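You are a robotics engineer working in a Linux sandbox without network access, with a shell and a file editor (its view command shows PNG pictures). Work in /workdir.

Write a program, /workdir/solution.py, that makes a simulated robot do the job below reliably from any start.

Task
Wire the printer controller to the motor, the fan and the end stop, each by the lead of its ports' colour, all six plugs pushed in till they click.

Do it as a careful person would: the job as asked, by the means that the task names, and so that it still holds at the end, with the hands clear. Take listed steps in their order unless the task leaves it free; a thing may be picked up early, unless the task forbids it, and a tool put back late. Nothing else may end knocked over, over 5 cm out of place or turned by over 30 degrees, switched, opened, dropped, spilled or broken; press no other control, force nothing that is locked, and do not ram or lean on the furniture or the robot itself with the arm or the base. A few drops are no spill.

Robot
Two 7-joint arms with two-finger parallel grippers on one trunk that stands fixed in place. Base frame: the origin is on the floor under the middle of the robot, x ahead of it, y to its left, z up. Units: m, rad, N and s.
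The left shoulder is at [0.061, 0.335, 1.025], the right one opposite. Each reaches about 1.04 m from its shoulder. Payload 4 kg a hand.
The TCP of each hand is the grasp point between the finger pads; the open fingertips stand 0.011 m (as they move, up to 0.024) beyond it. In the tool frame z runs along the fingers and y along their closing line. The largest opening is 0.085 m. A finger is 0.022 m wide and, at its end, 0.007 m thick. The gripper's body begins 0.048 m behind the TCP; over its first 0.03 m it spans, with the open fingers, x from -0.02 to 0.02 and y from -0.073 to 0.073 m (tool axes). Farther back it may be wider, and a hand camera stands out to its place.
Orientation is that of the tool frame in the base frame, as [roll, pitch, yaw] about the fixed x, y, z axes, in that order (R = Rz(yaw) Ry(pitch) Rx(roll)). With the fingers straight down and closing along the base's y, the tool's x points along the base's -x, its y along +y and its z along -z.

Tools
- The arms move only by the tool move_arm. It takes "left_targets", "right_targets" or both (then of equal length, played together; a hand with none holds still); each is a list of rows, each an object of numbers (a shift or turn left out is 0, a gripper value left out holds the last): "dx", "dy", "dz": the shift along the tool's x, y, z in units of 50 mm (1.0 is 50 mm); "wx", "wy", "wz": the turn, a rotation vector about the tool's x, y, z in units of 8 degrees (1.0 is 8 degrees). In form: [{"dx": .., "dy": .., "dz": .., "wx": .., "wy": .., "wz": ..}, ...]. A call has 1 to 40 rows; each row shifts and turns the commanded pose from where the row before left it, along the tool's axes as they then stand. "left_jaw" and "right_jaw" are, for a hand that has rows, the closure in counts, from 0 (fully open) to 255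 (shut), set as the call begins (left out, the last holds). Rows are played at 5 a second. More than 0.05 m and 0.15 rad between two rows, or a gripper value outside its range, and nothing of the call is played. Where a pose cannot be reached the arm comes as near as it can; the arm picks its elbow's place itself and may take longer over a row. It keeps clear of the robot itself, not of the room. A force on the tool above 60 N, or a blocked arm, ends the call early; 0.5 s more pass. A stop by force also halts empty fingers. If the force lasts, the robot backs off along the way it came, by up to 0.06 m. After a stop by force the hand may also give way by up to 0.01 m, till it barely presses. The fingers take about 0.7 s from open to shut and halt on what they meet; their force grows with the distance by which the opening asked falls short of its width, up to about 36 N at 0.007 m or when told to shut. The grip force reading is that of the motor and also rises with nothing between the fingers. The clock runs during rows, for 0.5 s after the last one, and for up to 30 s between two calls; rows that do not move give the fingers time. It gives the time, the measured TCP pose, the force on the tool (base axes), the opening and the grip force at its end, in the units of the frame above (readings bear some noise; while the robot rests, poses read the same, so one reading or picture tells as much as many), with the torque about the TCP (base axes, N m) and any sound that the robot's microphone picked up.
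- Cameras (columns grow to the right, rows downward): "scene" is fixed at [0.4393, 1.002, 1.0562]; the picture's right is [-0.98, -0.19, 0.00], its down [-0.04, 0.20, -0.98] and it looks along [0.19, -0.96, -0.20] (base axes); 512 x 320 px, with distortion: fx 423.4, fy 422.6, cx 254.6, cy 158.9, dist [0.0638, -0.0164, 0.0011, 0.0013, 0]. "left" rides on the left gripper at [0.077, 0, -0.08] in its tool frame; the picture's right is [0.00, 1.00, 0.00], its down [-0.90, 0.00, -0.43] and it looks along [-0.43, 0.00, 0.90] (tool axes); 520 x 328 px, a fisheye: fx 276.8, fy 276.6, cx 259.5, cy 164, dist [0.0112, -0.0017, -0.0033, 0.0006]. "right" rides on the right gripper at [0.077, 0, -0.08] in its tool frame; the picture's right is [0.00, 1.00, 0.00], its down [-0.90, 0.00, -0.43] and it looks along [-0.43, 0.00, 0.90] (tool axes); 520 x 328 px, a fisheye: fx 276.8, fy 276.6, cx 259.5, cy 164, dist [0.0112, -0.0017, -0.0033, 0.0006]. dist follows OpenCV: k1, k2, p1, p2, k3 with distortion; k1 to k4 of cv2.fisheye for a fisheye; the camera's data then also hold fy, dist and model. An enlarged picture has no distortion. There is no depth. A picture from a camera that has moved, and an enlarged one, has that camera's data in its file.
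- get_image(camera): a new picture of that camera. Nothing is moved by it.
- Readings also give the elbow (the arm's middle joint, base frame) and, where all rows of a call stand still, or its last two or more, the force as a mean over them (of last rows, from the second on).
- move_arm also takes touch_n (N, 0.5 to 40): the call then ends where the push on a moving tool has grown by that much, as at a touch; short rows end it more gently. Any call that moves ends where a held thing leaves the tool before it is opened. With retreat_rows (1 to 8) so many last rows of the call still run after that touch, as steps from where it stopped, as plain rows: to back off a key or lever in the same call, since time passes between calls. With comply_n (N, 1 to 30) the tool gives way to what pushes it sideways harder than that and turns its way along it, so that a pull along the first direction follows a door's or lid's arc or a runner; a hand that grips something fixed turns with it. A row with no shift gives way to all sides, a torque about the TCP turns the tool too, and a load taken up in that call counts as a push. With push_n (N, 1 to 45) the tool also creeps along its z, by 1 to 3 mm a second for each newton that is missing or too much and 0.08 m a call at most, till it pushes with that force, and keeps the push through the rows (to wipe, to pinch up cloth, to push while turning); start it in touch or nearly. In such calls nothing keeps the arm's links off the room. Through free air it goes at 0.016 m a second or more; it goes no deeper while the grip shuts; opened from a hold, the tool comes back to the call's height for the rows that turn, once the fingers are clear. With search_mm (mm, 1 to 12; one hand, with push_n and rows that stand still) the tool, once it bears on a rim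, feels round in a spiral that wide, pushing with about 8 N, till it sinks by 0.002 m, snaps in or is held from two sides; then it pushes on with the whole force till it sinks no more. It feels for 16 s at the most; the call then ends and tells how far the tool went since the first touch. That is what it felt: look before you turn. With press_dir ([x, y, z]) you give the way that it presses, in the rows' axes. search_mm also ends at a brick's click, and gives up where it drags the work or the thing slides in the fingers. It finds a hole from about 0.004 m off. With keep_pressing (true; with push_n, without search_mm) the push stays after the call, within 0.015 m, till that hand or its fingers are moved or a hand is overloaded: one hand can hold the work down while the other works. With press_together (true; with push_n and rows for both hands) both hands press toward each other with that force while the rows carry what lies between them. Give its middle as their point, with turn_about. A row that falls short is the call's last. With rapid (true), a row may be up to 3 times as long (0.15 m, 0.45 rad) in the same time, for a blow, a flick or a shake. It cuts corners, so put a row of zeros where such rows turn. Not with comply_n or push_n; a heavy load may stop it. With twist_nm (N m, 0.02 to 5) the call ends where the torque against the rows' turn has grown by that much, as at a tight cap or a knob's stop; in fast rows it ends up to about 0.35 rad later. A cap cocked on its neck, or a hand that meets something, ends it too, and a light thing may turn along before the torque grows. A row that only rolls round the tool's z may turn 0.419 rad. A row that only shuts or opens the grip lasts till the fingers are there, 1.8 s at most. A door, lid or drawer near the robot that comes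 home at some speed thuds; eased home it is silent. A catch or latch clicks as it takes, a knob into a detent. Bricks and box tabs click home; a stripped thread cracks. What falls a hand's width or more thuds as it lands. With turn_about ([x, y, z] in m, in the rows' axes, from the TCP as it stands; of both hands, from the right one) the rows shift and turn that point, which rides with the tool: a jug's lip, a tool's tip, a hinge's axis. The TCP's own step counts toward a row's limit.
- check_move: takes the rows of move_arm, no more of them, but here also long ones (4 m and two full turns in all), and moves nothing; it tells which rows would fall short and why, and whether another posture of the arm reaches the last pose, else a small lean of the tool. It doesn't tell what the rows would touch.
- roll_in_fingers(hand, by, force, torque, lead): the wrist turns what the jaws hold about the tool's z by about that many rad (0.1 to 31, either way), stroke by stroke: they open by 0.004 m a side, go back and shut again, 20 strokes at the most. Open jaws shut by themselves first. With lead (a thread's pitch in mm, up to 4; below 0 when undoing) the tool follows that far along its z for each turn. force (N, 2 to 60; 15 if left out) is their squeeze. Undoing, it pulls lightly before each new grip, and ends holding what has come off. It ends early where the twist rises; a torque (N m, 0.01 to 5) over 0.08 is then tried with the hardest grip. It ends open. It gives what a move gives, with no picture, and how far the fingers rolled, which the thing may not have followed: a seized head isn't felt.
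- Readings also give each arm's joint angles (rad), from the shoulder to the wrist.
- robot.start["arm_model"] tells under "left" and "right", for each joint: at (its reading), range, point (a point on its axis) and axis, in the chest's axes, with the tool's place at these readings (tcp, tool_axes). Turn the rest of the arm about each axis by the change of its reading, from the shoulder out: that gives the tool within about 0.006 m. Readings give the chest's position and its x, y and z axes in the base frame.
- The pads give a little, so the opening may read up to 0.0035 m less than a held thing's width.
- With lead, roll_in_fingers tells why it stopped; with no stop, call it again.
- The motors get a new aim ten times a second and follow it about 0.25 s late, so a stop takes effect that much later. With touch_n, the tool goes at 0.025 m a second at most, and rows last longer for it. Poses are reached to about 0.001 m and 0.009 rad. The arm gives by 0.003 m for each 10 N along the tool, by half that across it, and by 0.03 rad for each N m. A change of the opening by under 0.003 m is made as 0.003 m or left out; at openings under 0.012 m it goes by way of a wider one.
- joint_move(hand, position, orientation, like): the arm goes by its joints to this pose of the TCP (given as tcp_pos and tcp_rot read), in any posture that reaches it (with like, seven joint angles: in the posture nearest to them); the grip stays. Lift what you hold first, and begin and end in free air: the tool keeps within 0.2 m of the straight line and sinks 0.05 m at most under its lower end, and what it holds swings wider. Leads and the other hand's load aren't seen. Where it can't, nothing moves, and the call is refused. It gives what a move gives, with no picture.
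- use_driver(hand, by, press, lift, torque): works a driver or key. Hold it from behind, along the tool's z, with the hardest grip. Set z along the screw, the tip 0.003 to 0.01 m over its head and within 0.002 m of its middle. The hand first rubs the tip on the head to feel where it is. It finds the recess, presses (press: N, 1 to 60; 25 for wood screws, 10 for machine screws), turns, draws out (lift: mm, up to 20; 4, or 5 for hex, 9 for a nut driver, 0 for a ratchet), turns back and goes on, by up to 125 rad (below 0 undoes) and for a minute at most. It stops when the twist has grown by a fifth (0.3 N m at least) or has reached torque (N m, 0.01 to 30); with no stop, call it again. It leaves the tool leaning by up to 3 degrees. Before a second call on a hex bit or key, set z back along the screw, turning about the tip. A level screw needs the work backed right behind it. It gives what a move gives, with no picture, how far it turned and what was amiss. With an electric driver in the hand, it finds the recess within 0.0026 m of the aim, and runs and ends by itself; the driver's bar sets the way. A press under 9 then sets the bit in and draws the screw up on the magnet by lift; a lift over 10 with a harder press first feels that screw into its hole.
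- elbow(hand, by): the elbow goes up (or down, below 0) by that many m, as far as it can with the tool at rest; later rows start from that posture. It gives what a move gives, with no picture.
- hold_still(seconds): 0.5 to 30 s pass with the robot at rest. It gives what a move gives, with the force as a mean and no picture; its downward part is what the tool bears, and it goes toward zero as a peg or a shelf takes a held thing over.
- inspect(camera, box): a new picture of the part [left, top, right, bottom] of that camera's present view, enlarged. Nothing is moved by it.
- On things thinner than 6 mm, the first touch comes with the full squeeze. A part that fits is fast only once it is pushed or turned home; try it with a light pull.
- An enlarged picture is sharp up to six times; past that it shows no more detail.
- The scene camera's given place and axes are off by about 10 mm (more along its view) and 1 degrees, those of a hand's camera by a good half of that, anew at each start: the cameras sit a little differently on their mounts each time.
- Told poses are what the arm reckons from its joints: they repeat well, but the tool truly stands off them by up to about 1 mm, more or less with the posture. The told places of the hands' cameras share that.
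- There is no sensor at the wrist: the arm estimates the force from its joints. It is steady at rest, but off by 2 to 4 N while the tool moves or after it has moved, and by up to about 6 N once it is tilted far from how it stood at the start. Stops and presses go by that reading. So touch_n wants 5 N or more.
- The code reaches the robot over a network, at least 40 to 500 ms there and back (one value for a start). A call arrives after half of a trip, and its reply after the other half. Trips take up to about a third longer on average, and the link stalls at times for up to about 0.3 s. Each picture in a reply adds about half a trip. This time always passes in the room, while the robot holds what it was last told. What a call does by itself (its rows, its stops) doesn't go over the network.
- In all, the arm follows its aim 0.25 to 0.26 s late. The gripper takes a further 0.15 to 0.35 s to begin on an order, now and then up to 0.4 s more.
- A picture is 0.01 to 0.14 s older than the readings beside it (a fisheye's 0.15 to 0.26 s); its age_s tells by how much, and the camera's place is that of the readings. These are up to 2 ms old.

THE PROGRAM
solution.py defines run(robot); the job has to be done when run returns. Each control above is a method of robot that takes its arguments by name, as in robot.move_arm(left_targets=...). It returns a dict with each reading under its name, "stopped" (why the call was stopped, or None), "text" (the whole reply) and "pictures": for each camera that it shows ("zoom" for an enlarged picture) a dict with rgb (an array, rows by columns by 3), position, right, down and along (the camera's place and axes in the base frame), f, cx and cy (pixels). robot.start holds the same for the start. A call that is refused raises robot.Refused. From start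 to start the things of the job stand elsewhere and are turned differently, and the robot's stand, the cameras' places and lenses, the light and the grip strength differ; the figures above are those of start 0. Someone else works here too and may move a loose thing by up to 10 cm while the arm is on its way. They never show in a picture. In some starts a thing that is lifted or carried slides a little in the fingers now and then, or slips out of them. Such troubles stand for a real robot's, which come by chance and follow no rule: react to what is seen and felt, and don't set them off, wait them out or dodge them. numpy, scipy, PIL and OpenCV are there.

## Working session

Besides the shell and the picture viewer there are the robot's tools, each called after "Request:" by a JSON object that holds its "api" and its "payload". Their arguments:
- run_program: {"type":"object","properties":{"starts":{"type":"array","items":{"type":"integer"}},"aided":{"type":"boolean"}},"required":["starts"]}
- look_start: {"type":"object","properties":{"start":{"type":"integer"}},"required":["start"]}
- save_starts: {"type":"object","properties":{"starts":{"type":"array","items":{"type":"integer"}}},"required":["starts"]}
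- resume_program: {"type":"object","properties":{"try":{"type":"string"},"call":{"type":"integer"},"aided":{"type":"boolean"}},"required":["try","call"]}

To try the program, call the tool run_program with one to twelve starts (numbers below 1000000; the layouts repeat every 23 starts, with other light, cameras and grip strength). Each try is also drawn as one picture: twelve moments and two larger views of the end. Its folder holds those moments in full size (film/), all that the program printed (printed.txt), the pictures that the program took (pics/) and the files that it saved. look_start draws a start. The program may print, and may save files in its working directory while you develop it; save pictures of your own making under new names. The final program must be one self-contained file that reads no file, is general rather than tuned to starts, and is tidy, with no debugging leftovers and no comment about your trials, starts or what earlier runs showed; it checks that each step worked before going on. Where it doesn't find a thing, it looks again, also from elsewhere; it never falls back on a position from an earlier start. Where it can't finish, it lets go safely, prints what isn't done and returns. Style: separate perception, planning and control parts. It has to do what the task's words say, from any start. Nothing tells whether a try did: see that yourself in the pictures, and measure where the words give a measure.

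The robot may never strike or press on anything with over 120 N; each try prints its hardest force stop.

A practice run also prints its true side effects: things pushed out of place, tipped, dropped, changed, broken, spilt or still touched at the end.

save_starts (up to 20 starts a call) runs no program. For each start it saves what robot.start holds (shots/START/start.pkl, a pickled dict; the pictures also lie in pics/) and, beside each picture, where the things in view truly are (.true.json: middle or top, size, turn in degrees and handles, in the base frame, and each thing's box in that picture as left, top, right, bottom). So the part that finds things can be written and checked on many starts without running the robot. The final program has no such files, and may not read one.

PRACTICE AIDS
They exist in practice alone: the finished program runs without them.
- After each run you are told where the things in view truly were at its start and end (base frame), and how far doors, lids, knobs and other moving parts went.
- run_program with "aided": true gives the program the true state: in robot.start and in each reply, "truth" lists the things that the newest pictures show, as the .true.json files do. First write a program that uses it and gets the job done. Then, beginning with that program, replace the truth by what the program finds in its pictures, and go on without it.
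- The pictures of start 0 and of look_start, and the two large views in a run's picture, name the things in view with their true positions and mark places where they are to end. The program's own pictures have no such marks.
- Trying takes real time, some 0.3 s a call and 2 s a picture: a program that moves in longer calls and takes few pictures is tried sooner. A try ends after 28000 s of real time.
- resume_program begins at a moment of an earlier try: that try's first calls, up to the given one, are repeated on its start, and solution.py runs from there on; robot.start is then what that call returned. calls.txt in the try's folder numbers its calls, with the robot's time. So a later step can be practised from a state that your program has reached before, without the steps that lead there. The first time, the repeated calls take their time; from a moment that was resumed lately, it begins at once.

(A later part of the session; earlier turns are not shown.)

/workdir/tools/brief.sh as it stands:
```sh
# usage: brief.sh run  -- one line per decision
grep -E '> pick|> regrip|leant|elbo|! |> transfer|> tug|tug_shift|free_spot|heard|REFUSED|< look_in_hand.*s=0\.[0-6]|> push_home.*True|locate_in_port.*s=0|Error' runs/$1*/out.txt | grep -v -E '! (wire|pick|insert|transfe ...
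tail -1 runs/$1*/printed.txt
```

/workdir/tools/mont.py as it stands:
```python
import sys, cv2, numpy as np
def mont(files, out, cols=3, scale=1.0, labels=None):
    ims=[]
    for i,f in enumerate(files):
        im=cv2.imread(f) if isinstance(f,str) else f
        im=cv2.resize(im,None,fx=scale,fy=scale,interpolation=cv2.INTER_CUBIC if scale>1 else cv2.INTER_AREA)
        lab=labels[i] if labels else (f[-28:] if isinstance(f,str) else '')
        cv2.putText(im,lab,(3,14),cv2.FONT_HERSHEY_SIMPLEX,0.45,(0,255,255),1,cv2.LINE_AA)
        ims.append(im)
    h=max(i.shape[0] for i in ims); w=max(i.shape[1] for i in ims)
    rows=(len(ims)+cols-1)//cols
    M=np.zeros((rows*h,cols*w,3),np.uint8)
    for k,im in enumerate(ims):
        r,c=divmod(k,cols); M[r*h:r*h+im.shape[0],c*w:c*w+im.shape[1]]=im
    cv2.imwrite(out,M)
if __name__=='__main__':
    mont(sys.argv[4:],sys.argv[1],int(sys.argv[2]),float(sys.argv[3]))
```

Request:
{"api": "run_program", "payload": {"starts": [27,25,38,35,41,45,49,42,230,258,289,316]}}

```text
start 27: the program ran to its end; ended at 491 s after 215 calls; force stops 0; side effects: none; picture: runs/020_start27/film.png
truly, at the start (base frame, m): blue lead middle [0.567, 0.452, 0.743]; blue plug middle [0.673, 0.446, 0.745], turned -121.0 degrees; blue plug middle [0.622, 0.361, 0.745], turned -121.0 degrees; red lead middle [0.586, 0.278, 0.744]; red plug middle [0.683, 0.323, 0.745], turned -93.0 degrees; red plug middle [0.677, 0.223, 0.746], turned -93.0 degrees; yellow lead middle [0.638, 0.172, 0.743]; yellow plug middle [0.682, 0.273, 0.745], turned -54.0 degrees; yellow plug middle [0.747, 0.184, 0.745], turned -54.0 degrees; red stepper driver middle [0.638, -0.05, 0.751], turned -94.0 degrees; two way terminal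 block middle [0.558, -0.2, 0.75], turned -82.0 degrees; purple stepper driver middle [0.638, -0.105, 0.751], turned -78.0 degrees; four way terminal block middle [0.558, -0.26, 0.75], turned -96.0 degrees; purple stepper driver middle [0.698, -0.05, 0.751], turned -99.0 degrees; purple stepper driver middle [0.698, -0.105, 0.751], turned -84.0 degrees
truly, at the end (base frame, m): blue lead middle [0.645, 0.385, 0.758]; blue plug middle [0.737, 0.44, 0.774], turned -90.0 degrees; blue plug middle [0.737, 0.33, 0.774], turned -90.0 degrees; red lead middle [0.646, 0.209, 0.757]; red plug middle [0.737, 0.28, 0.774], turned -90.0 degrees; red plug middle [0.736, 0.14, 0.774], turned -90.0 degrees; yellow lead middle [0.648, 0.151, 0.757]; yellow plug middle [0.737, 0.23, 0.774], turned -90.0 degrees; yellow plug middle [0.736, 0.064, 0.774], turned -89.0 degrees; red stepper driver middle [0.638, -0.05, 0.751], turned -94.0 degrees; finned heat sink middle [0.558, -0.335, 0.748], turned -85.0 degrees; purple stepper driver middle [0.698, -0.05, 0.751], turned -99.0 degrees; four way terminal block middle [0.558, -0.26, 0.75], turned -96.0 degrees
Done: all six plugs clicked and are seen to be home.

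start 25: the program ran to its end; ended at 500 s after 222 calls; force stops 0; side effects: none; picture: runs/020_start25/film.png
truly, at the start (base frame, m): blue lead middle [0.622, 0.479, 0.743]; blue plug middle [0.722, 0.517, 0.745], turned -98.0 degrees; blue plug middle [0.709, 0.417, 0.745], turned -98.0 degrees; red lead middle [0.602, 0.312, 0.743]; red plug middle [0.702, 0.35, 0.745], turned -97.0 degrees; red plug middle [0.69, 0.251, 0.745], turned -97.0 degrees; yellow lead middle [0.566, 0.082, 0.743]; yellow plug middle [0.673, 0.107, 0.745], turned -107.0 degrees; yellow plug middle [0.641, 0.002, 0.745], turned -107.0 degrees; two way terminal block middle [0.558, -0.2, 0.75], turned -82.0 degrees; red stepper driver middle [0.638, -0.05, 0.751], turned -94.0 degrees; purple stepper driver middle [0.638, -0.105, 0.751], turned -78.0 degrees; four way terminal block middle [0.558, -0.26, 0.75], turned -96.0 degrees
truly, at the end (base frame, m): blue lead middle [0.645, 0.385, 0.758]; blue plug middle [0.737, 0.44, 0.774], turned -90.0 degrees; blue plug middle [0.737, 0.33, 0.774], turned -90.0 degrees; red lead middle [0.647, 0.21, 0.757]; red plug middle [0.737, 0.28, 0.774], turned -90.0 degrees; red plug middle [0.737, 0.14, 0.774], turned -90.0 degrees; yellow lead middle [0.647, 0.147, 0.759]; yellow plug middle [0.737, 0.23, 0.774], turned -90.0 degrees; yellow plug middle [0.737, 0.065, 0.774], turned -90.0 degrees; red stepper driver middle [0.638, -0.05, 0.751], turned -94.0 degrees; finned heat sink middle [0.558, -0.335, 0.748], turned -85.0 degrees; four way terminal block middle [0.558, -0.26, 0.75], turned -96.0 degrees; purple stepper driver middle [0.698, -0.05, 0.751], turned -99.0 degrees
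Done: all six plugs clicked and are seen to be home.

start 38: the program ran to its end; ended at 851 s after 334 calls; force stops 0; side effects: none; picture: runs/020_start38/film.png
truly, at the start (base frame, m): blue lead middle [0.531, 0.35, 0.744]; blue plug middle [0.637, 0.369, 0.745], turned -107.0 degrees; blue plug middle [0.606, 0.273, 0.746], turned -108.0 degrees; red lead middle [0.568, 0.274, 0.743]; red plug middle [0.662, 0.325, 0.745], turned -89.0 degrees; red plug middle [0.663, 0.225, 0.745], turned -89.0 degrees; yellow lead middle [0.611, 0.108, 0.743]; yellow plug middle [0.713, 0.149, 0.745], turned -98.0 degrees; yellow plug middle [0.697, 0.04, 0.745], turned -98.0 degrees; two way terminal block middle [0.558, -0.2, 0.75], turned -82.0 degrees; red stepper driver middle [0.638, -0.05, 0.751], turned -94.0 degrees; purple stepper driver middle [0.638, -0.105, 0.751], turned -78.0 degrees; four way terminal block middle [0.558, -0.26, 0.75], turned -96.0 degrees; purple stepper driver middle [0.698, -0.05, 0.751], turned -99.0 degrees
truly, at the end (base frame, m): blue lead middle [0.647, 0.367, 0.757]; blue plug middle [0.736, 0.44, 0.774], turned -89.0 degrees; blue plug middle [0.736, 0.33, 0.774], turned -88.0 degrees; red lead middle [0.676, 0.247, 0.764]; red plug middle [0.736, 0.28, 0.774], turned -90.0 degrees; red plug middle [0.736, 0.14, 0.774], turned -91.0 degrees; yellow lead middle [0.648, 0.147, 0.757]; yellow plug middle [0.736, 0.23, 0.774], turned -90.0 degrees; yellow plug middle [0.736, 0.065, 0.774], turned -90.0 degrees; red stepper driver middle [0.638, -0.05, 0.751], turned -94.0 degrees; finned heat sink middle [0.558, -0.335, 0.748], turned -85.0 degrees; four way terminal block middle [0.558, -0.26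, 0.75], turned -96.0 degrees; purple stepper driver middle [0.698, -0.05, 0.751], turned -99.0 degrees
Setback: the red plug was not seen well between the fingers.
Setback: the red plug was not seen well between the fingers.
Setback: the red plug did not stay between the fingers.
Done: all six plugs clicked and are seen to be home.

start 35: the program ran to its end; ended at 690 s after 283 calls; force stops 0; side effects: none; picture: runs/020_start35/film.png
truly, at the start (base frame, m): blue lead middle [0.603, 0.35, 0.744]; blue plug middle [0.644, 0.448, 0.746], turned -54.0 degrees; blue plug middle [0.717, 0.358, 0.745], turned -60.0 degrees; red lead middle [0.594, 0.344, 0.743]; red plug middle [0.686, 0.397, 0.745], turned -87.0 degrees; red plug middle [0.691, 0.298, 0.745], turned -86.0 degrees; yellow lead middle [0.624, 0.066, 0.743]; yellow plug middle [0.703, 0.142, 0.745], turned -76.0 degrees; yellow plug middle [0.73, 0.036, 0.745], turned -76.0 degrees; two way terminal block middle [0.558, -0.2, 0.75], turned -82.0 degrees; red stepper driver middle [0.638, -0.05, 0.751], turned -94.0 degrees; purple stepper driver middle [0.638, -0.105, 0.751], turned -78.0 degrees; four way terminal block middle [0.558, -0.26, 0.75], turned -96.0 degrees
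truly, at the end (base frame, m): blue lead middle [0.653, 0.358, 0.758]; blue plug middle [0.737, 0.44, 0.774], turned -89.0 degrees; blue plug middle [0.736, 0.33, 0.773], turned -90.0 degrees; red lead middle [0.658, 0.228, 0.758]; red plug middle [0.737, 0.28, 0.774], turned -90.0 degrees; red plug middle [0.737, 0.14, 0.774], turned -90.0 degrees; yellow lead middle [0.648, 0.146, 0.757]; yellow plug middle [0.737, 0.23, 0.774], turned -90.0 degrees; yellow plug middle [0.736, 0.065, 0.774], turned -90.0 degrees; red stepper driver middle [0.638, -0.05, 0.751], turned -94.0 degrees; finned heat sink middle [0.558, -0.335, 0.748], turned -85.0 degrees; four way terminal block middle [0.558, -0.26, 0.75], turned -96.0 degrees; purple stepper driver middle [0.698, -0.05, 0.751], turned -99.0 degrees
Setback: the red plug was not seen well between the fingers.
Setback: the red plug did not stay between the fingers.
Done: all six plugs clicked and are seen to be home.

start 41: the program ran to its end; ended at 618 s after 275 calls; force stops 0; side effects: none; picture: runs/020_start41/film.png
truly, at the start (base frame, m): blue lead middle [0.482, 0.041, 0.744]; blue plug middle [0.41, 0.119, 0.745], turned 18.0 degrees; blue plug middle [0.496, 0.143, 0.745], turned 19.0 degrees; red lead middle [0.588, 0.066, 0.743]; red plug middle [0.557, 0.168, 0.745], turned -11.0 degrees; red plug middle [0.654, 0.151, 0.745], turned -11.0 degrees; yellow lead middle [0.736, 0.116, 0.743]; yellow plug middle [0.748, 0.226, 0.745], turned -36.0 degrees; yellow plug middle [0.836, 0.16, 0.745], turned -36.0 degrees
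truly, at the end (base frame, m): blue lead middle [0.514, 0.144, 0.758]; blue plug middle [0.46, 0.236, 0.774], turned 0.0 degrees; blue plug middle [0.57, 0.236, 0.774], turned -1.0 degrees; red lead middle [0.689, 0.146, 0.757]; red plug middle [0.62, 0.236, 0.774], turned 0.0 degrees; red plug middle [0.76, 0.236, 0.773], turned 0.0 degrees; yellow lead middle [0.752, 0.147, 0.757]; yellow plug middle [0.67, 0.236, 0.775], turned -1.0 degrees; yellow plug middle [0.835, 0.236, 0.774], turned -1.0 degrees; red stepper driver middle [0.95, 0.138, 0.751], turned -4.0 degrees; purple stepper driver middle [0.95, 0.198, 0.751], turned -9.0 degrees
Done: all six plugs clicked and are seen to be home.

start 45: the program ran to its end; ended at 651 s after 294 calls; force stops 0; side effects: none; picture: runs/020_start45/film.png
truly, at the start (base frame, m): blue lead middle [0.401, 0.189, 0.743]; blue plug middle [0.401, 0.296, 0.745], turned -28.0 degrees; blue plug middle [0.489, 0.248, 0.745], turned -28.0 degrees; red lead middle [0.597, 0.162, 0.743]; red plug middle [0.536, 0.25, 0.745], turned 7.0 degrees; red plug middle [0.636, 0.262, 0.745], turned 7.0 degrees; yellow lead middle [0.793, 0.103, 0.743]; yellow plug middle [0.747, 0.203, 0.745], turned -5.0 degrees; yellow plug middle [0.856, 0.193, 0.745], turned -5.0 degrees
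truly, at the end (base frame, m): blue lead middle [0.514, 0.195, 0.755]; blue plug middle [0.46, 0.286, 0.774], turned 0.0 degrees; blue plug middle [0.57, 0.286, 0.773], turned 0.0 degrees; red lead middle [0.69, 0.196, 0.759]; red plug middle [0.62, 0.286, 0.774], turned 0.0 degrees; red plug middle [0.76, 0.286, 0.774], turned 0.0 degrees; yellow lead middle [0.753, 0.197, 0.757]; yellow plug middle [0.67, 0.286, 0.775], turned 0.0 degrees; yellow plug middle [0.835, 0.286, 0.774], turned 0.0 degrees; red stepper driver middle [0.95, 0.188, 0.751], turned -4.0 degrees; purple stepper driver middle [0.95, 0.248, 0.751], turned -9.0 degrees
Setback: the red plug was not seen well between the fingers.
Done: all six plugs clicked and are seen to be home.

start 49: the program ran to its end; ended at 570 s after 261 calls; force stops 0; side effects: none; picture: runs/020_start49/film.png
truly, at the start (base frame, m): blue lead middle [0.403, 0.186, 0.744]; blue plug middle [0.403, 0.293, 0.745], turned -29.0 degrees; blue plug middle [0.492, 0.245, 0.746], turned -27.0 degrees; red lead middle [0.494, 0.214, 0.743]; red plug middle [0.487, 0.32, 0.745], turned -24.0 degrees; red plug middle [0.578, 0.279, 0.745], turned -24.0 degrees; yellow lead middle [0.697, 0.143, 0.743]; yellow plug middle [0.651, 0.243, 0.745], turned -5.0 degrees; yellow plug middle [0.76, 0.233, 0.745], turned -5.0 degrees
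truly, at the end (base frame, m): blue lead middle [0.545, 0.254, 0.762]; blue plug middle [0.46, 0.336, 0.774], turned 1.0 degrees; blue plug middle [0.57, 0.336, 0.774], turned 0.0 degrees; red lead middle [0.678, 0.249, 0.757]; red plug middle [0.62, 0.336, 0.774], turned -1.0 degrees; red plug middle [0.76, 0.336, 0.774], turned -1.0 degrees; yellow lead middle [0.752, 0.247, 0.757]; yellow plug middle [0.67, 0.336, 0.774], turned 0.0 degrees; yellow plug middle [0.834, 0.336, 0.774], turned -3.0 degrees; red stepper driver middle [0.95, 0.238, 0.751], turned -4.0 degrees; purple stepper driver middle [0.95, 0.298, 0.751], turned -9.0 degrees
Setback: the fingers came down on something.
Setback: the fingers came down on something.
Done: all six plugs clicked and are seen to be home.

start 42: the program ran to its end; ended at 751 s after 339 calls; force stops 0; side effects: none; picture: runs/020_start42/film.png
truly, at the start (base frame, m): blue lead middle [0.465, 0.209, 0.743]; blue plug middle [0.392, 0.288, 0.745], turned 15.0 degrees; blue plug middle [0.489, 0.313, 0.745], turned 15.0 degrees; red lead middle [0.697, 0.248, 0.743]; red plug middle [0.627, 0.329, 0.745], turned 13.0 degrees; red plug middle [0.724, 0.351, 0.745], turned 13.0 degrees; yellow lead middle [0.807, 0.158, 0.743]; yellow plug middle [0.721, 0.227, 0.746], turned 21.0 degrees; yellow plug middle [0.823, 0.267, 0.745], turned 21.0 degrees
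truly, at the end (base frame, m): blue lead middle [0.514, 0.244, 0.759]; blue plug middle [0.46, 0.336, 0.774], turned 0.0 degrees; blue plug middle [0.57, 0.336, 0.775], turned -1.0 degrees; red lead middle [0.689, 0.246, 0.758]; red plug middle [0.62, 0.336, 0.774], turned 0.0 degrees; red plug middle [0.76, 0.336, 0.774], turned -1.0 degrees; yellow lead middle [0.757, 0.253, 0.772]; yellow plug middle [0.835, 0.336, 0.774], turned 0.0 degrees; yellow plug middle [0.67, 0.336, 0.774], turned 0.0 degrees; red stepper driver middle [0.95, 0.238, 0.751], turned -4.0 degrees; purple stepper driver middle [0.95, 0.298, 0.751], turned -9.0 degrees
Setback: the yellow plug was not seen well between the fingers.
Setback: the red plug slid too far in the fingers.
Setback: the fingers came down on something.
Done: all six plugs clicked and are seen to be home.

start 230: the program ran to its end; ended at 465 s after 217 calls; force stops 0; side effects: none; picture: runs/020_start230/film.png
truly, at the start (base frame, m): blue lead middle [0.67, 0.384, 0.743]; blue plug middle [0.731, 0.471, 0.745], turned -63.0 degrees; blue plug middle [0.776, 0.382, 0.745], turned -63.0 degrees; red lead middle [0.615, 0.228, 0.743]; red plug middle [0.708, 0.28, 0.745], turned -89.0 degrees; red plug middle [0.71, 0.18, 0.745], turned -89.0 degrees; yellow lead middle [0.475, 0.201, 0.74]; yellow plug middle [0.578, 0.237, 0.746], turned -101.0 degrees; yellow plug middle [0.558, 0.129, 0.745], turned -101.0 degrees; two way terminal block middle [0.558, -0.2, 0.75], turned -82.0 degrees; red stepper driver middle [0.638, -0.05, 0.751], turned -94.0 degrees; purple stepper driver middle [0.638, -0.105, 0.751], turned -78.0 degrees; four way terminal block middle [0.558, -0.26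, 0.75], turned -96.0 degrees; purple stepper driver middle [0.698, -0.05, 0.751], turned -99.0 degrees; purple stepper driver middle [0.698, -0.105, 0.751], turned -84.0 degrees; finned heat sink middle [0.558, -0.335, 0.748], turned -85.0 degrees
truly, at the end (base frame, m): blue lead middle [0.645, 0.385, 0.758]; blue plug middle [0.737, 0.44, 0.774], turned -90.0 degrees; blue plug middle [0.737, 0.33, 0.774], turned -90.0 degrees; red lead middle [0.646, 0.21, 0.757]; red plug middle [0.737, 0.28, 0.774], turned -90.0 degrees; red plug middle [0.737, 0.14, 0.774], turned -90.0 degrees; yellow lead middle [0.647, 0.147, 0.76]; yellow plug middle [0.736, 0.23, 0.775], turned -90.0 degrees; yellow plug middle [0.737, 0.065, 0.774], turned -90.0 degrees; red stepper driver middle [0.638, -0.05, 0.751], turned -94.0 degrees; finned heat sink middle [0.558, -0.335, 0.748], turned -85.0 degrees; four way terminal block middle [0.558, -0.26, 0.75], turned -96.0 degrees; purple stepper driver middle [0.698, -0.05, 0.751], turned -99.0 degrees
Done: all six plugs clicked and are seen to be home.

start 258: the program ran to its end; ended at 644 s after 282 calls; force stops 0; side effects: none; picture: runs/020_start258/film.png
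truly, at the start (base frame, m): blue lead middle [0.441, 0.176, 0.743]; blue plug middle [0.415, 0.28, 0.745], turned -14.0 degrees; blue plug middle [0.512, 0.256, 0.745], turned -14.0 degrees; red lead middle [0.62, 0.114, 0.743]; red plug middle [0.594, 0.218, 0.745], turned -14.0 degrees; red plug middle [0.691, 0.193, 0.745], turned -14.0 degrees; yellow lead middle [0.692, 0.066, 0.744]; yellow plug middle [0.626, 0.162, 0.745], turned 8.0 degrees; yellow plug middle [0.735, 0.159, 0.745], turned 11.0 degrees
truly, at the end (base frame, m): blue lead middle [0.515, 0.144, 0.758]; blue plug middle [0.46, 0.236, 0.774], turned 0.0 degrees; blue plug middle [0.57, 0.236, 0.774], turned 0.0 degrees; red lead middle [0.689, 0.146, 0.757]; red plug middle [0.62, 0.236, 0.774], turned 0.0 degrees; red plug middle [0.759, 0.236, 0.774], turned -2.0 degrees; yellow lead middle [0.752, 0.147, 0.759]; yellow plug middle [0.67, 0.236, 0.775], turned 0.0 degrees; yellow plug middle [0.835, 0.236, 0.774], turned -1.0 degrees; red stepper driver middle [0.95, 0.138, 0.751], turned -4.0 degrees
Done: all six plugs clicked and are seen to be home.

start 289: the program ran to its end; ended at 961 s after 432 calls; force stops 0; side effects: none; picture: runs/020_start289/film.png
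truly, at the start (base frame, m): blue lead middle [0.419, 0.178, 0.743]; blue plug middle [0.407, 0.284, 0.745], turned -22.0 degrees; blue plug middle [0.5, 0.247, 0.745], turned -22.0 degrees; red lead middle [0.666, 0.105, 0.743]; red plug middle [0.585, 0.175, 0.745], turned 21.0 degrees; red plug middle [0.679, 0.211, 0.745], turned 21.0 degrees; yellow lead middle [0.836, 0.118, 0.743]; yellow plug middle [0.769, 0.205, 0.745], turned 7.0 degrees; yellow plug middle [0.879, 0.219, 0.745], turned 7.0 degrees
truly, at the end (base frame, m): blue lead middle [0.514, 0.144, 0.758]; blue plug middle [0.46, 0.236, 0.774], turned 0.0 degrees; blue plug middle [0.57, 0.236, 0.774], turned -1.0 degrees; red lead middle [0.689, 0.146, 0.758]; red plug middle [0.62, 0.236, 0.774], turned 0.0 degrees; red plug middle [0.76, 0.236, 0.774], turned -2.0 degrees; yellow lead middle [0.755, 0.147, 0.759]; yellow plug middle [0.67, 0.236, 0.775], turned 0.0 degrees; yellow plug middle [0.834, 0.236, 0.774], turned -3.0 degrees; red stepper driver middle [0.951, 0.137, 0.751], turned 1.0 degrees
Setback: the yellow plug did not stay between the fingers.
Setback: the yellow plug slipped in the fingers.
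Setback: the fingers came down on something.
Setback: the fingers came down on something.
Setback: the fingers came down on something.
Done: all six plugs clicked and are seen to be home.

start 316: the program ran to its end; ended at 1429 s after 611 calls; force stops 0; side effects: none; picture: runs/020_start316/film.png
truly, at the start (base frame, m): blue lead middle [0.476, 0.15, 0.744]; blue plug middle [0.443, 0.252, 0.745], turned -11.0 degrees; blue plug middle [0.542, 0.234, 0.746], turned -10.0 degrees; red lead middle [0.553, 0.197, 0.743]; red plug middle [0.551, 0.304, 0.745], turned -27.0 degrees; red plug middle [0.641, 0.258, 0.745], turned -27.0 degrees; yellow lead middle [0.866, 0.253, 0.743]; yellow plug middle [0.781, 0.323, 0.745], turned 20.0 degrees; yellow plug middle [0.884, 0.361, 0.745], turned 21.0 degrees
truly, at the end (base frame, m): blue lead middle [0.541, 0.252, 0.757]; blue plug middle [0.461, 0.336, 0.774], turned 2.0 degrees; blue plug middle [0.571, 0.336, 0.773], turned 2.0 degrees; red lead middle [0.672, 0.255, 0.757]; red plug middle [0.62, 0.336, 0.774], turned 0.0 degrees; red plug middle [0.76, 0.336, 0.774], turned -1.0 degrees; yellow lead middle [0.852, 0.243, 0.757]; yellow plug middle [0.835, 0.336, 0.774], turned -2.0 degrees; yellow plug middle [0.818, 0.309, 0.752], turned 10.0 degrees; red stepper driver middle [0.954, 0.238, 0.751], turned -8.0 degrees; purple stepper driver middle [0.95, 0.298, 0.751], turned -9.0 degrees
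Setback: the yellow plug slid too far in the fingers.
Setback: the red plug did not stay between the fingers.
Setback: the fingers came down on something.
Setback: the fingers came down on something.
Setback: the fingers came down on something.
Setback: the fingers came down on something.
Setback: the fingers came down on something.
Setback: the fingers came down on something.
Setback: the fingers came down on something.
Setback: the fingers came down on something.
Setback: the fingers came down on something.
Setback: the fingers came down on something.
Setback: the fingers came down on something.
Setback: the fingers came down on something.
Setback: the fingers came down on something.
Setback: the fingers came down on something.
Setback: the yellow plug did not stay between the fingers.
Setback: the yellow plug did not stay between the fingers.
Not done: the controller's yellow port.
```

```bash
cd /workdir && sh tools/brief.sh 020_start316 190 | grep -v -E 'elbo|locate_in'
```

```text
> tug( (yellow <[879.86 373.77  110.5]> s=0.98) )
= free_spot() -> <[757.48 289.19  89.9]> 0.2s
= tug_shift() -> [-80. -60. 0.] 0.0s
> pick( (yellow <[870.41 314.57  80.8]> s=1.00) (back 16.5 lean 0 roll -17 gap 2.5 h 0) cost 3.81 stretch 0.713
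! check_hold Setback('the yellow plug slid too far in the fingers')
= free_spot() -> <[727.53 309.26  89.9]> 0.2s
= free_spot() -> <[687.53 309.34  109.9]> 0.8s
> pick( (yellow <[756.33 284.4  17.9]> s=0.92) (back 16.5 lean 12 roll 0 gap 5.0 h 1) cost 0.00 stretch 0.621
#111 t252 move 8 {'push_n': 42, 'press_dir': [-0.99, 0.02, 0.17]} <[670.1 334.1 796.6] [179.9 8. -91.1]> F [-8.0, -37.8, 1.7] o 15.5 heard: snap stops so far: 1
> transfer( controller/yellow end stop/yellow )
#119 t272 T40 <[661. 303.2 789.1] [-145.8 10. -83.4]> F [3.4, 0.3, -3.0] o 18.8 heard: pop stops so far: 1
#129 t302 move 8 {'push_n': 42, 'press_dir': [-0.98, 0.05, 0.21]} <[825.1 333.3 788.3] [-145.3 9.5 -86.4]> F [1.9, -1.0, -0.5] o 18.8 heard: snap stops so far: 2 STOP
> pick( (blue <[445.02 264.6  79.4]> s=0.99) (back 16.5 lean 12 roll 0 gap 5.0 h 1) cost 0.00 stretch 0.401
#156 t358 move 8 {'push_n': 29, 'press_dir': [-0.98, 0.0, 0.2]} <[460.3 329.4 796.8] [179.6 10.3 -90.4]> F [0.7, -29.4, 2.6] o 18.1 heard: snap stops so far: 2
> pick( (red <[645.48 270.32  62.1]> s=1.00) (back 16.5 lean 12 roll 0 gap 5.0 h 1) cost 0.00 stretch 0.564
#183 t417 move 8 {'push_n': 29, 'press_dir': [-0.98, 0.01, 0.2]} <[760.3 329.7 797.2] [179.5 10.2 -91. ]> F [-7.0, -28.0, 0.5] o 13.2 heard: snap stops so far: 2
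> pick( (blue <[615.32 280.92  57.2]> s=0.93) (back 16.5 lean 12 roll 0 gap 5.0 h 1) cost 0.03 stretch 0.525
#207 t467 T21 <[570.2 328. 797.5] [179.9 11.1 -90.4]> F [-0.1, -15.6, 1.6] o 18.1 heard: snap stops so far: 2
> pick( (red <[545.87 306.03  133.1]> s=0.93) (back 4.0 lean -10 roll -13 gap 2.5 h 0) cost 4.46 stretch 0.399
> regrip( )
= free_spot() -> <[617.51 299.49  89.9]> 0.8s
= free_spot() -> <[647.51 299.42  89.9]> 0.8s
! regrip Setback('the red plug did not stay between the fingers')
> pick( (red <[589.47 293.51 747.11] [ -6.2 9.6 100.5]> s=0.94) (back 4.0 lean 12 roll 13 gap 2.5 h 0) cost 4.16 stretch 0.574
> regrip( )
= free_spot() -> <[607.51 299.51  109.9]> 0.4s
= free_spot() -> <[627.53 309.47  109.9]> 0.8s
> regrip( )
= free_spot() -> <[607.51 299.51  109.9]> 0.3s
= free_spot() -> <[637.46 279.45  89.9]> 1.5s
#282 t638 move 8 {'push_n': 29, 'press_dir': [-0.9, 0.0, 0.45]} <[620.1 321. 791.1] [179.8 26.1 -90.7]> F [-3.4, -29.6, 0.4] o 13.2 heard: snap stops so far: 2
> pick( (yellow <[764.46 239.39 747.38] [ -10.8 14.8 -160.7]> s=0.75) (back 16.5 lean 6 roll 0 gap 5.0 h 1) cost 0.07 stretch 0.713
! lower_onto Setback('the fingers came down on something')
> pick( (yellow <[764.24 239.31 747.75] [ -10.6 14.8 -160.7]> s=0.76) (back 14.0 lean 0 roll 0 gap 5.0 h 1) cost 1.49 stretch 0.682
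! lower_onto Setback('the fingers came down on something')
> pick( (yellow <[764.38 239.66 747.36] [ -10.7 15. -160.8]> s=0.77) (back 22.0 lean 6 roll 0 gap 5.0 h 1) cost 2.80 stretch 0.716
! lower_onto Setback('the fingers came down on something')
> pick( (yellow <[764.06 239.51 747.68] [ -10.9 14.9 -160.7]> s=0.77) (back 14.0 lean -20 roll 0 gap 5.0 h 1) cost 3.49 stretch 0.594
! lower_onto Setback('the fingers came down on something')
> pick( (yellow <[764.29 239.52 747.63] [ -10.3 14.9 -160.8]> s=0.78) (back 19.0 lean 6 roll 0 gap 5.0 h 4) cost 4.44 stretch 0.713
! lower_onto Setback('the fingers came down on something')
> tug( (yellow <[764.25 239.66 747.26] [ -10.8 15.3 -160.8]> s=0.78) )
= free_spot() -> <[767.38 239.17  69.9]> 0.3s
= tug_shift() -> [ 40. -10. 0.] 0.0s
> pick( (yellow <[803.48 233.54 747.21] [ -10. 14.8 -154. ]> s=0.80) (back 16.5 lean -10 roll 0 gap 5.0 h 1) cost 1.76 stretch 0.689
! lower_onto Setback('the fingers came down on something')
> pick( (yellow <[803.57 233.41 747.32] [ -10.1 14.9 -154. ]> s=0.80) (back 16.5 lean -20 roll 0 gap 5.0 h 1) cost 3.26 stretch 0.651
! lower_onto Setback('the fingers came down on something')
> pick( (yellow <[803.57 233.46 747.09] [ -9.3 14.9 -154.1]> s=0.80) (back 16.5 lean 0 roll 0 gap 5.0 h 4) cost 3.34 stretch 0.728
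! lower_onto Setback('the fingers came down on something')
> pick( (yellow <[803.61 233.43 747.33] [ -10.3 14.8 -153.9]> s=0.80) (back 25.0 lean 6 roll 20 gap 2.5 h 0) cost 4.14 stretch 0.701
! lower_onto Setback('the fingers came down on something')
> pick( (yellow <[803.56 233.58 747.38] [ -10.2 14.8 -153.9]> s=0.80) (back -2.0 lean -10 roll 8 gap 2.5 h 0) cost 4.70 stretch 0.645
! lower_onto Setback('the fingers came down on something')
> pick( (yellow <[803.54 233.78 747.21] [ -10.2 14.9 -154. ]> s=0.80) (back 16.5 lean -10 roll 8 gap 2.5 h 0) cost 6.09 stretch 0.660
! lower_onto Setback('the fingers came down on something')
> pick( (yellow <[803.42 233.3 747.42] [ -10.1 14.7 -154. ]> s=0.79) (back -2.0 lean 0 roll 8 gap 2.5 h 0) cost 6.60 stretch 0.688
! lower_onto Setback('the fingers came down on something')
> pick( (yellow <[803.52 233.62 747.43] [ -10.2 14.8 -154. ]> s=0.80) (back 25.0 lean 6 roll 20 gap 2.5 h 0) cost 6.84 stretch 0.701
! lower_onto Setback('the fingers came down on something')
> pick( (yellow <[803.49 233.45 747.32] [ -9.9 14.7 -154. ]> s=0.80) (back 16.5 lean -10 roll 0 gap 5.0 h 4) cost 7.64 stretch 0.688
! lower_onto Setback('the fingers came down on something')
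> pick( (yellow <[803.74 233.52 747.27] [ -10.1 14.9 -154. ]> s=0.79) (back 4.0 lean -10 roll 17 gap 2.5 h 0) cost 8.42 stretch 0.617
> regrip( )
= free_spot() -> <[777.36 229.15  69.9]> 0.3s
= free_spot() -> <[777.36 229.15  69.9]> 0.6s
! regrip Setback('the yellow plug did not stay between the fingers')
> pick( (yellow <[771.07 227.92 747.52] [ 11.8 13.6 -175.4]> s=0.82) (back 16.5 lean -10 roll -20 gap 2.5 h 0) cost 3.44 stretch 0.620
> regrip( )
= free_spot() -> <[757.34 219.19  69.9]> 0.3s
= free_spot() -> <[757.34 219.19  69.9]> 0.4s
! regrip Setback('the yellow plug did not stay between the fingers')
Not done: the controller's yellow port.
```

View /workdir/runs/020_start316/film.png

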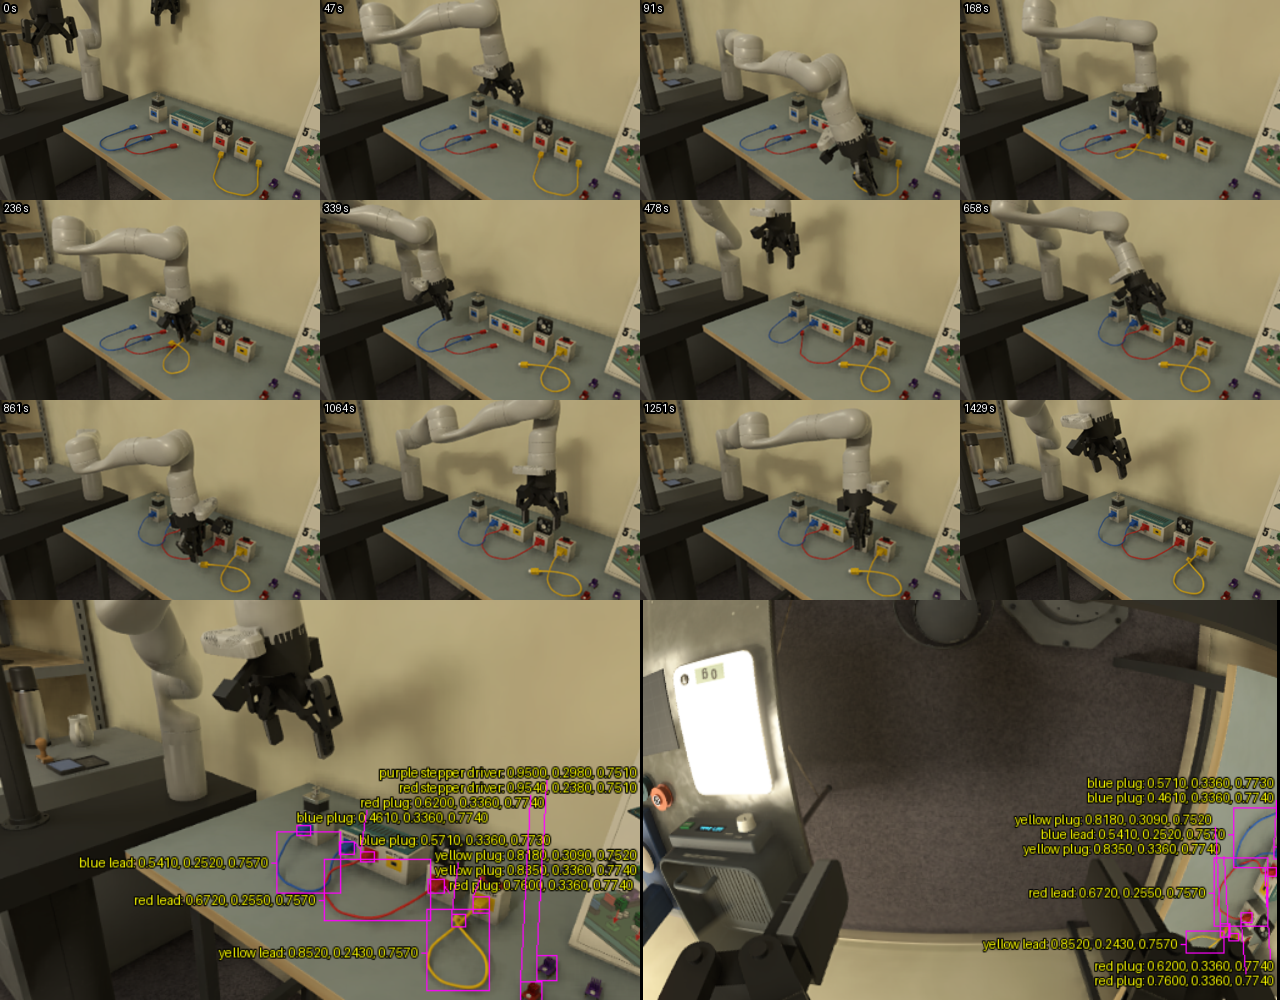

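```bash
cd /workdir && grep -A7 -E "> pick\( Plug\(yellow <\[(764.46|803.48|803.57 233.41)" runs/020_start316/out.txt | cut -c1-420 | sed -E 's/ +/ /g'
```

```text
 > pick( Plug(yellow <[764.46 239.39 747.38] [ -10.8 14.8 -160.7]> s=0.75) Grip(Style(back 16.5 lean 6 roll 0 gap 5.0 h 1) cost 0.07 stretch 0.713 <[777.94 240.15 771.13] [-169.4 -8.9 20.5]>) )
 > lower_onto( Grip(Style(back 16.5 lean 6 roll 0 gap 5.0 h 1) cost 0.07 stretch 0.713 <[777.94 240.15 771.13] [-169.4 -8.9 20.5]>) )
 #296 t668 move 24 {'left_jaw': 178} <[773.7 237.2 842.6] [-170.1 -8.6 4.8]> F [-0.5, 1.5, 1.7] o 26.0 q [0.5, 1.4, 1.7, 0.7, 1.7, -1.6, -3.1] e [0.43, 0.13, 1.09] left hand out of reach, approached as far as the arm can: row 19 (row 19: joint 7 at its end (1 is at the shoulder); short by 0.003 m and 0.087 rad) stops so far: 2
 #297 t673 move 21 {'touch_n': 8} <[762.7 225.3 816.2] [-169.9 -9.1 6.2]> F [0.6, -0.6, 0.6] o 26.0 q [0.6, 1.5, 1.8, 0.8, 1.7, -1.6, -3.1] e [0.42, 0.11, 1.06] stops so far: 2
 #298 t676 move 15 {'touch_n': 8} <[758.3 219.7 805. ] [-170. -9.7 6.7]> F [1.2, 0.5, -1.3] o 26.0 q [0.6, 1.5, 1.8, 0.8, 1.7, -1.6, -3.1] e [0.41, 0.1, 1.05] stops so far: 2
 #299 t680 move 17 {'touch_n': 6} <[757.1 219.9 795.3] [-170.4 -10.1 7.8]> F [0.1, 1.7, -0.3] o 26.0 q [0.6, 1.5, 1.7, 0.8, 1.7, -1.5, -3.1] e [0.41, 0.09, 1.05] left hand out of reach, approached as far as the arm can: row 14 (row 14: joint 7 at its end (1 is at the shoulder); short by 0.004 m and 0.035 rad) stops so far: 2
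 ! lower_onto Setback('the fingers came down on something')
 ! pick Setback('the fingers came down on something')
--
 > pick( Plug(yellow <[803.48 233.54 747.21] [ -10. 14.8 -154. ]> s=0.80) Grip(Style(back 16.5 lean -10 roll 0 gap 5.0 h 1) cost 1.76 stretch 0.689 <[810.98 232.85 771.88] [-169.4 -24.6 24.1]>) )
 > lower_onto( Grip(Style(back 16.5 lean -10 roll 0 gap 5.0 h 1) cost 1.76 stretch 0.689 <[810.98 232.85 771.88] [-169.4 -24.6 24.1]>) )
 #404 t934 move 25 {'left_jaw': 178} <[797.7 227.8 843. ] [-166.9 -21.7 6. ]> F [2.6, 0.4, -2.0] o 26.0 q [0.7, 1.5, 1.8, 0.9, 1.7, -1.4, -3.1] e [0.4, 0.08, 1.06] left hand out of reach, approached as far as the arm can: row 20 (row 20: joint 7 at its end (1 is at the shoulder); short by 0.003 m and 0.105 rad) stops so far: 2
 #405 t939 move 21 {'touch_n': 8} <[792.3 218.9 827.3] [-167.5 -22.8 6.7]> F [3.1, 0.7, -1.6] o 26.0 q [0.7, 1.5, 1.9, 1.0, 1.6, -1.4, -3.1] e [0.39, 0.07, 1.03] stops so far: 2
 #406 t943 move 19 {'touch_n': 8} <[788.1 202.5 811.1] [-167.9 -23.1 6.4]> F [2.3, -0.7, 0.7] o 26.0 q [0.7, 1.6, 1.9, 1.0, 1.6, -1.4, -3.1] e [0.38, 0.05, 1.02] stops so far: 2
 #407 t945 move 21 {'touch_n': 6} <[787.5 204.4 808.5] [-168.3 -23.4 7.1]> F [0.8, -0.5, -1.6] o 26.0 q [0.8, 1.5, 1.8, 1.0, 1.6, -1.3, -3.1] e [0.38, 0.05, 1.03] left hand out of reach, approached as far as the arm can: row 3 (row 3: joint 7 at its end (1 is at the shoulder); short by 0.003 m and 0.017 rad) stops so far: 2
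 ! lower_onto Setback('the fingers came down on something')
 ! pick Setback('the fingers came down on something')
--
 > pick( Plug(yellow <[803.57 233.41 747.32] [ -10.1 14.9 -154. ]> s=0.80) Grip(Style(back 16.5 lean -20 roll 0 gap 5.0 h 1) cost 3.26 stretch 0.651 <[807.07 230.58 771.48] [-168.1 -34.5 21.8]>) )
 > lower_onto( Grip(Style(back 16.5 lean -20 roll 0 gap 5.0 h 1) cost 3.26 stretch 0.651 <[807.07 230.58 771.48] [-168.1 -34.5 21.8]>) )
 #422 t980 move 26 {'left_jaw': 178} <[789.8 220.7 841.9] [-164.6 -31.5 7.7]> F [1.6, 1.0, 0.1] o 26.0 q [0.8, 1.6, 1.9, 1.1, 1.6, -1.3, -3.1] e [0.36, 0.03, 1.01] left hand out of reach, approached as far as the arm can: row 21 (row 21: joint 7 at its end (1 is at the shoulder); short by 0.004 m and 0.105 rad) stops so far: 2
 #423 t985 move 21 {'touch_n': 8} <[787.1 217. 825.4] [-166.1 -32.3 8.5]> F [3.4, 0.3, -1.8] o 26.0 q [0.8, 1.6, 1.8, 1.2, 1.6, -1.2, -3.1] e [0.35, 0.02, 1.01] stops so far: 2
 #424 t989 move 18 {'touch_n': 8} <[784.9 202.5 810.1] [-166.6 -32.6 8.2]> F [2.5, -0.3, 0.2] o 26.0 q [0.9, 1.6, 1.9, 1.2, 1.6, -1.2, -3.1] e [0.34, 0.02, 1.0] stops so far: 2
 #425 t994 move 20 {'touch_n': 6} <[784.8 199. 797.3] [-167.1 -32.9 8. ]> F [4.8, -0.1, -2.1] o 26.0 q [0.9, 1.6, 1.8, 1.2, 1.6, -1.2, -3.1] e [0.34, 0.02, 0.99] stops so far: 2
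 ! lower_onto Setback('the fingers came down on something')
 ! pick Setback('the fingers came down on something')
```

```bash
cd /workdir && cat tools/dev.py; grep -n -E "inspect|get_image|> pick|> tug|next_plug" runs/020_start316/out.txt | sed -E 's/ +/ /g' | cut -c1-110 | sed -n '12,50p'
```

```text
import sys, glob, json, pickle, os
sys.path.insert(0,'/workdir/tools')
from mont import mont
exec(''.join(open(f).read() for f in sorted(glob.glob('/workdir/src/*.py'))))
np.set_printoptions(precision=2,suppress=True,linewidth=160)
def overlay(view,plug,reach=0.5e-3,zoom=1):
    im=np.ascontiguousarray(view.rgb[...,::-1].astype(np.uint8))
    pts,edge,n,clear=plug_edges(view,plug.colour,plug.pose,reach)
    for p,e,c in zip(view.project(plug.pose(pts)),edge,clear):
        cv2.circle(im,tuple((e*16).astype(int)),24,(0,255,0) if c else (255,0,255),-1,cv2.LINE_AA,4)
        cv2.circle(im,tuple((p*16).astype(int)),12,(0,0,0),-1,cv2.LINE_AA,4)
    return im
def fmt(pose): 
    v=pose.vector(); return f"{v[:3]*1000} {np.degrees(v[3:])}"
def load(run):
    d=glob.glob(f'/workdir/runs/{run}*')[0]; L={}
    for e in pickle.load(open(d+'/log.pkl','rb')):
        e['view']=View(e['picture'],Pose.from_vector(e['mount'])); e['hand']=Pose.from_vector(e['tcp'])
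        if e['row']:
            r=Row({k:Pose.from_vector(v) for k,v in e['row'][0].items()})
            for p,f in zip(r.ports,e['row'][1]): p.filled=f
            e['row']=r
        L[e['call']]=e
    return L
def bgr(view): return np.ascontiguousarray(view.rgb[...,::-1].astype(np.uint8))
def eul(pose): return f"{pose.p*1000} {Rotation.from_matrix(pose.R).as_euler('xyz',degrees=True)}"
def sheet(L,ks,name='a',cols=4,w=400,h=320):
    ims=[]
    for k in ks:
        im=bgr(L[k]['view']) if not isinstance(k,np.ndarray) else k
        s=min(w/im.shape[1],h/im.shape[0]); im=cv2.resize(im,None,fx=s,fy=s,interpolation=cv2.INTER_AREA)
        im=cv2.copyMakeBorder(im,0,h-im.shape[0],0,w-im.shape[1],cv2.BORDER_CONSTANT)
        if not isinstance(k,np.ndarray): cv2.putText(im,str(k),(5,20),0,0.7,(0,0,255),2)
        ims.append(im)
    while len(ims)%cols: ims.append(ims[0]*0)
    cv2.imwrite(f'/workdir/view/{name}.png',np.vstack([np.hstack(ims[i:i+cols]) for i in range(0,len(ims),cols)]))
33: #29 inspect [210, 72, 308, 160]
41: #31 inspect [110, 11, 408, 204]
46: #33 inspect [121, 12, 416, 214]
51: = next_plug() -> [Plug(yellow <[880.38 376.76 746.95] [ 0. 0. 110.]> s=0.94), controller/yellow] 1.4s
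54: #35 inspect [181, 62, 308, 175]
56: #37 inspect [198, 51, 305, 164]
61: > tug( Plug(yellow <[879.86 373.77 746.95] [ -0. -0. 110.5]> s=0.98) )
62: #38 inspect [135, 0, 365, 146]
84: #49 inspect [120, 11, 414, 213]
89: #51 inspect [110, 13, 407, 206]
94: = next_plug() -> [Plug(yellow <[871.42 314.29 746.95] [ 0. 0. 80.]> s=1.00), controller/yellow] 1.1s
97: #53 inspect [204, 50, 318, 178]
99: #55 inspect [207, 51, 310, 170]
104: > pick( Plug(yellow <[870.41 314.57 746.95] [-0. -0. 80.8]> s=1.00) Grip(Style(back 16.5 lean 0 roll -17 
123: #64 inspect [216, 194, 304, 282]
142: #75 inspect [216, 193, 304, 283]
150: #77 get_image 
161: #83 inspect [215, 68, 303, 156]
164: #85 inspect [215, 69, 303, 157]
170: #87 inspect [121, 12, 416, 214]
175: #89 inspect [110, 12, 408, 205]
180: = next_plug() -> [Plug(yellow <[755.8 284.98 746.95] [ 0. 0. 20.]> s=1.00), controller/yellow] 0.9s
183: #91 inspect [192, 67, 328, 172]
185: #93 inspect [194, 49, 324, 169]
187: #95 inspect [195, 52, 336, 178]
192: > pick( Plug(yellow <[756.33 284.4 746.95] [ 0. -0. 17.9]> s=0.92) Grip(Style(back 16.5 lean 12 roll 0 ga
201: #101 inspect [216, 191, 304, 279]
213: #104 inspect [219, 192, 307, 280]
246: #122 inspect [215, 193, 303, 291]
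267: #133 inspect [120, 10, 416, 212]
272: #135 inspect [111, 14, 408, 206]
277: = next_plug() -> [Plug(blue <[445.32 263.69 746.95] [ 0. 0. 80.]> s=1.00), motor/blue] 1.1s
280: #137 inspect [210, 59, 323, 170]
282: #139 inspect [215, 42, 325, 165]
284: #141 inspect [207, 45, 321, 174]
289: > pick( Plug(blue <[445.02 264.6 746.95] [ 0. -0. 79.4]> s=0.99) Grip(Style(back 16.5 lean 12 roll 0 gap 
298: #147 inspect [216, 191, 304, 279]
310: #150 inspect [217, 191, 305, 279]
330: #160 inspect [110, 13, 407, 205]
```

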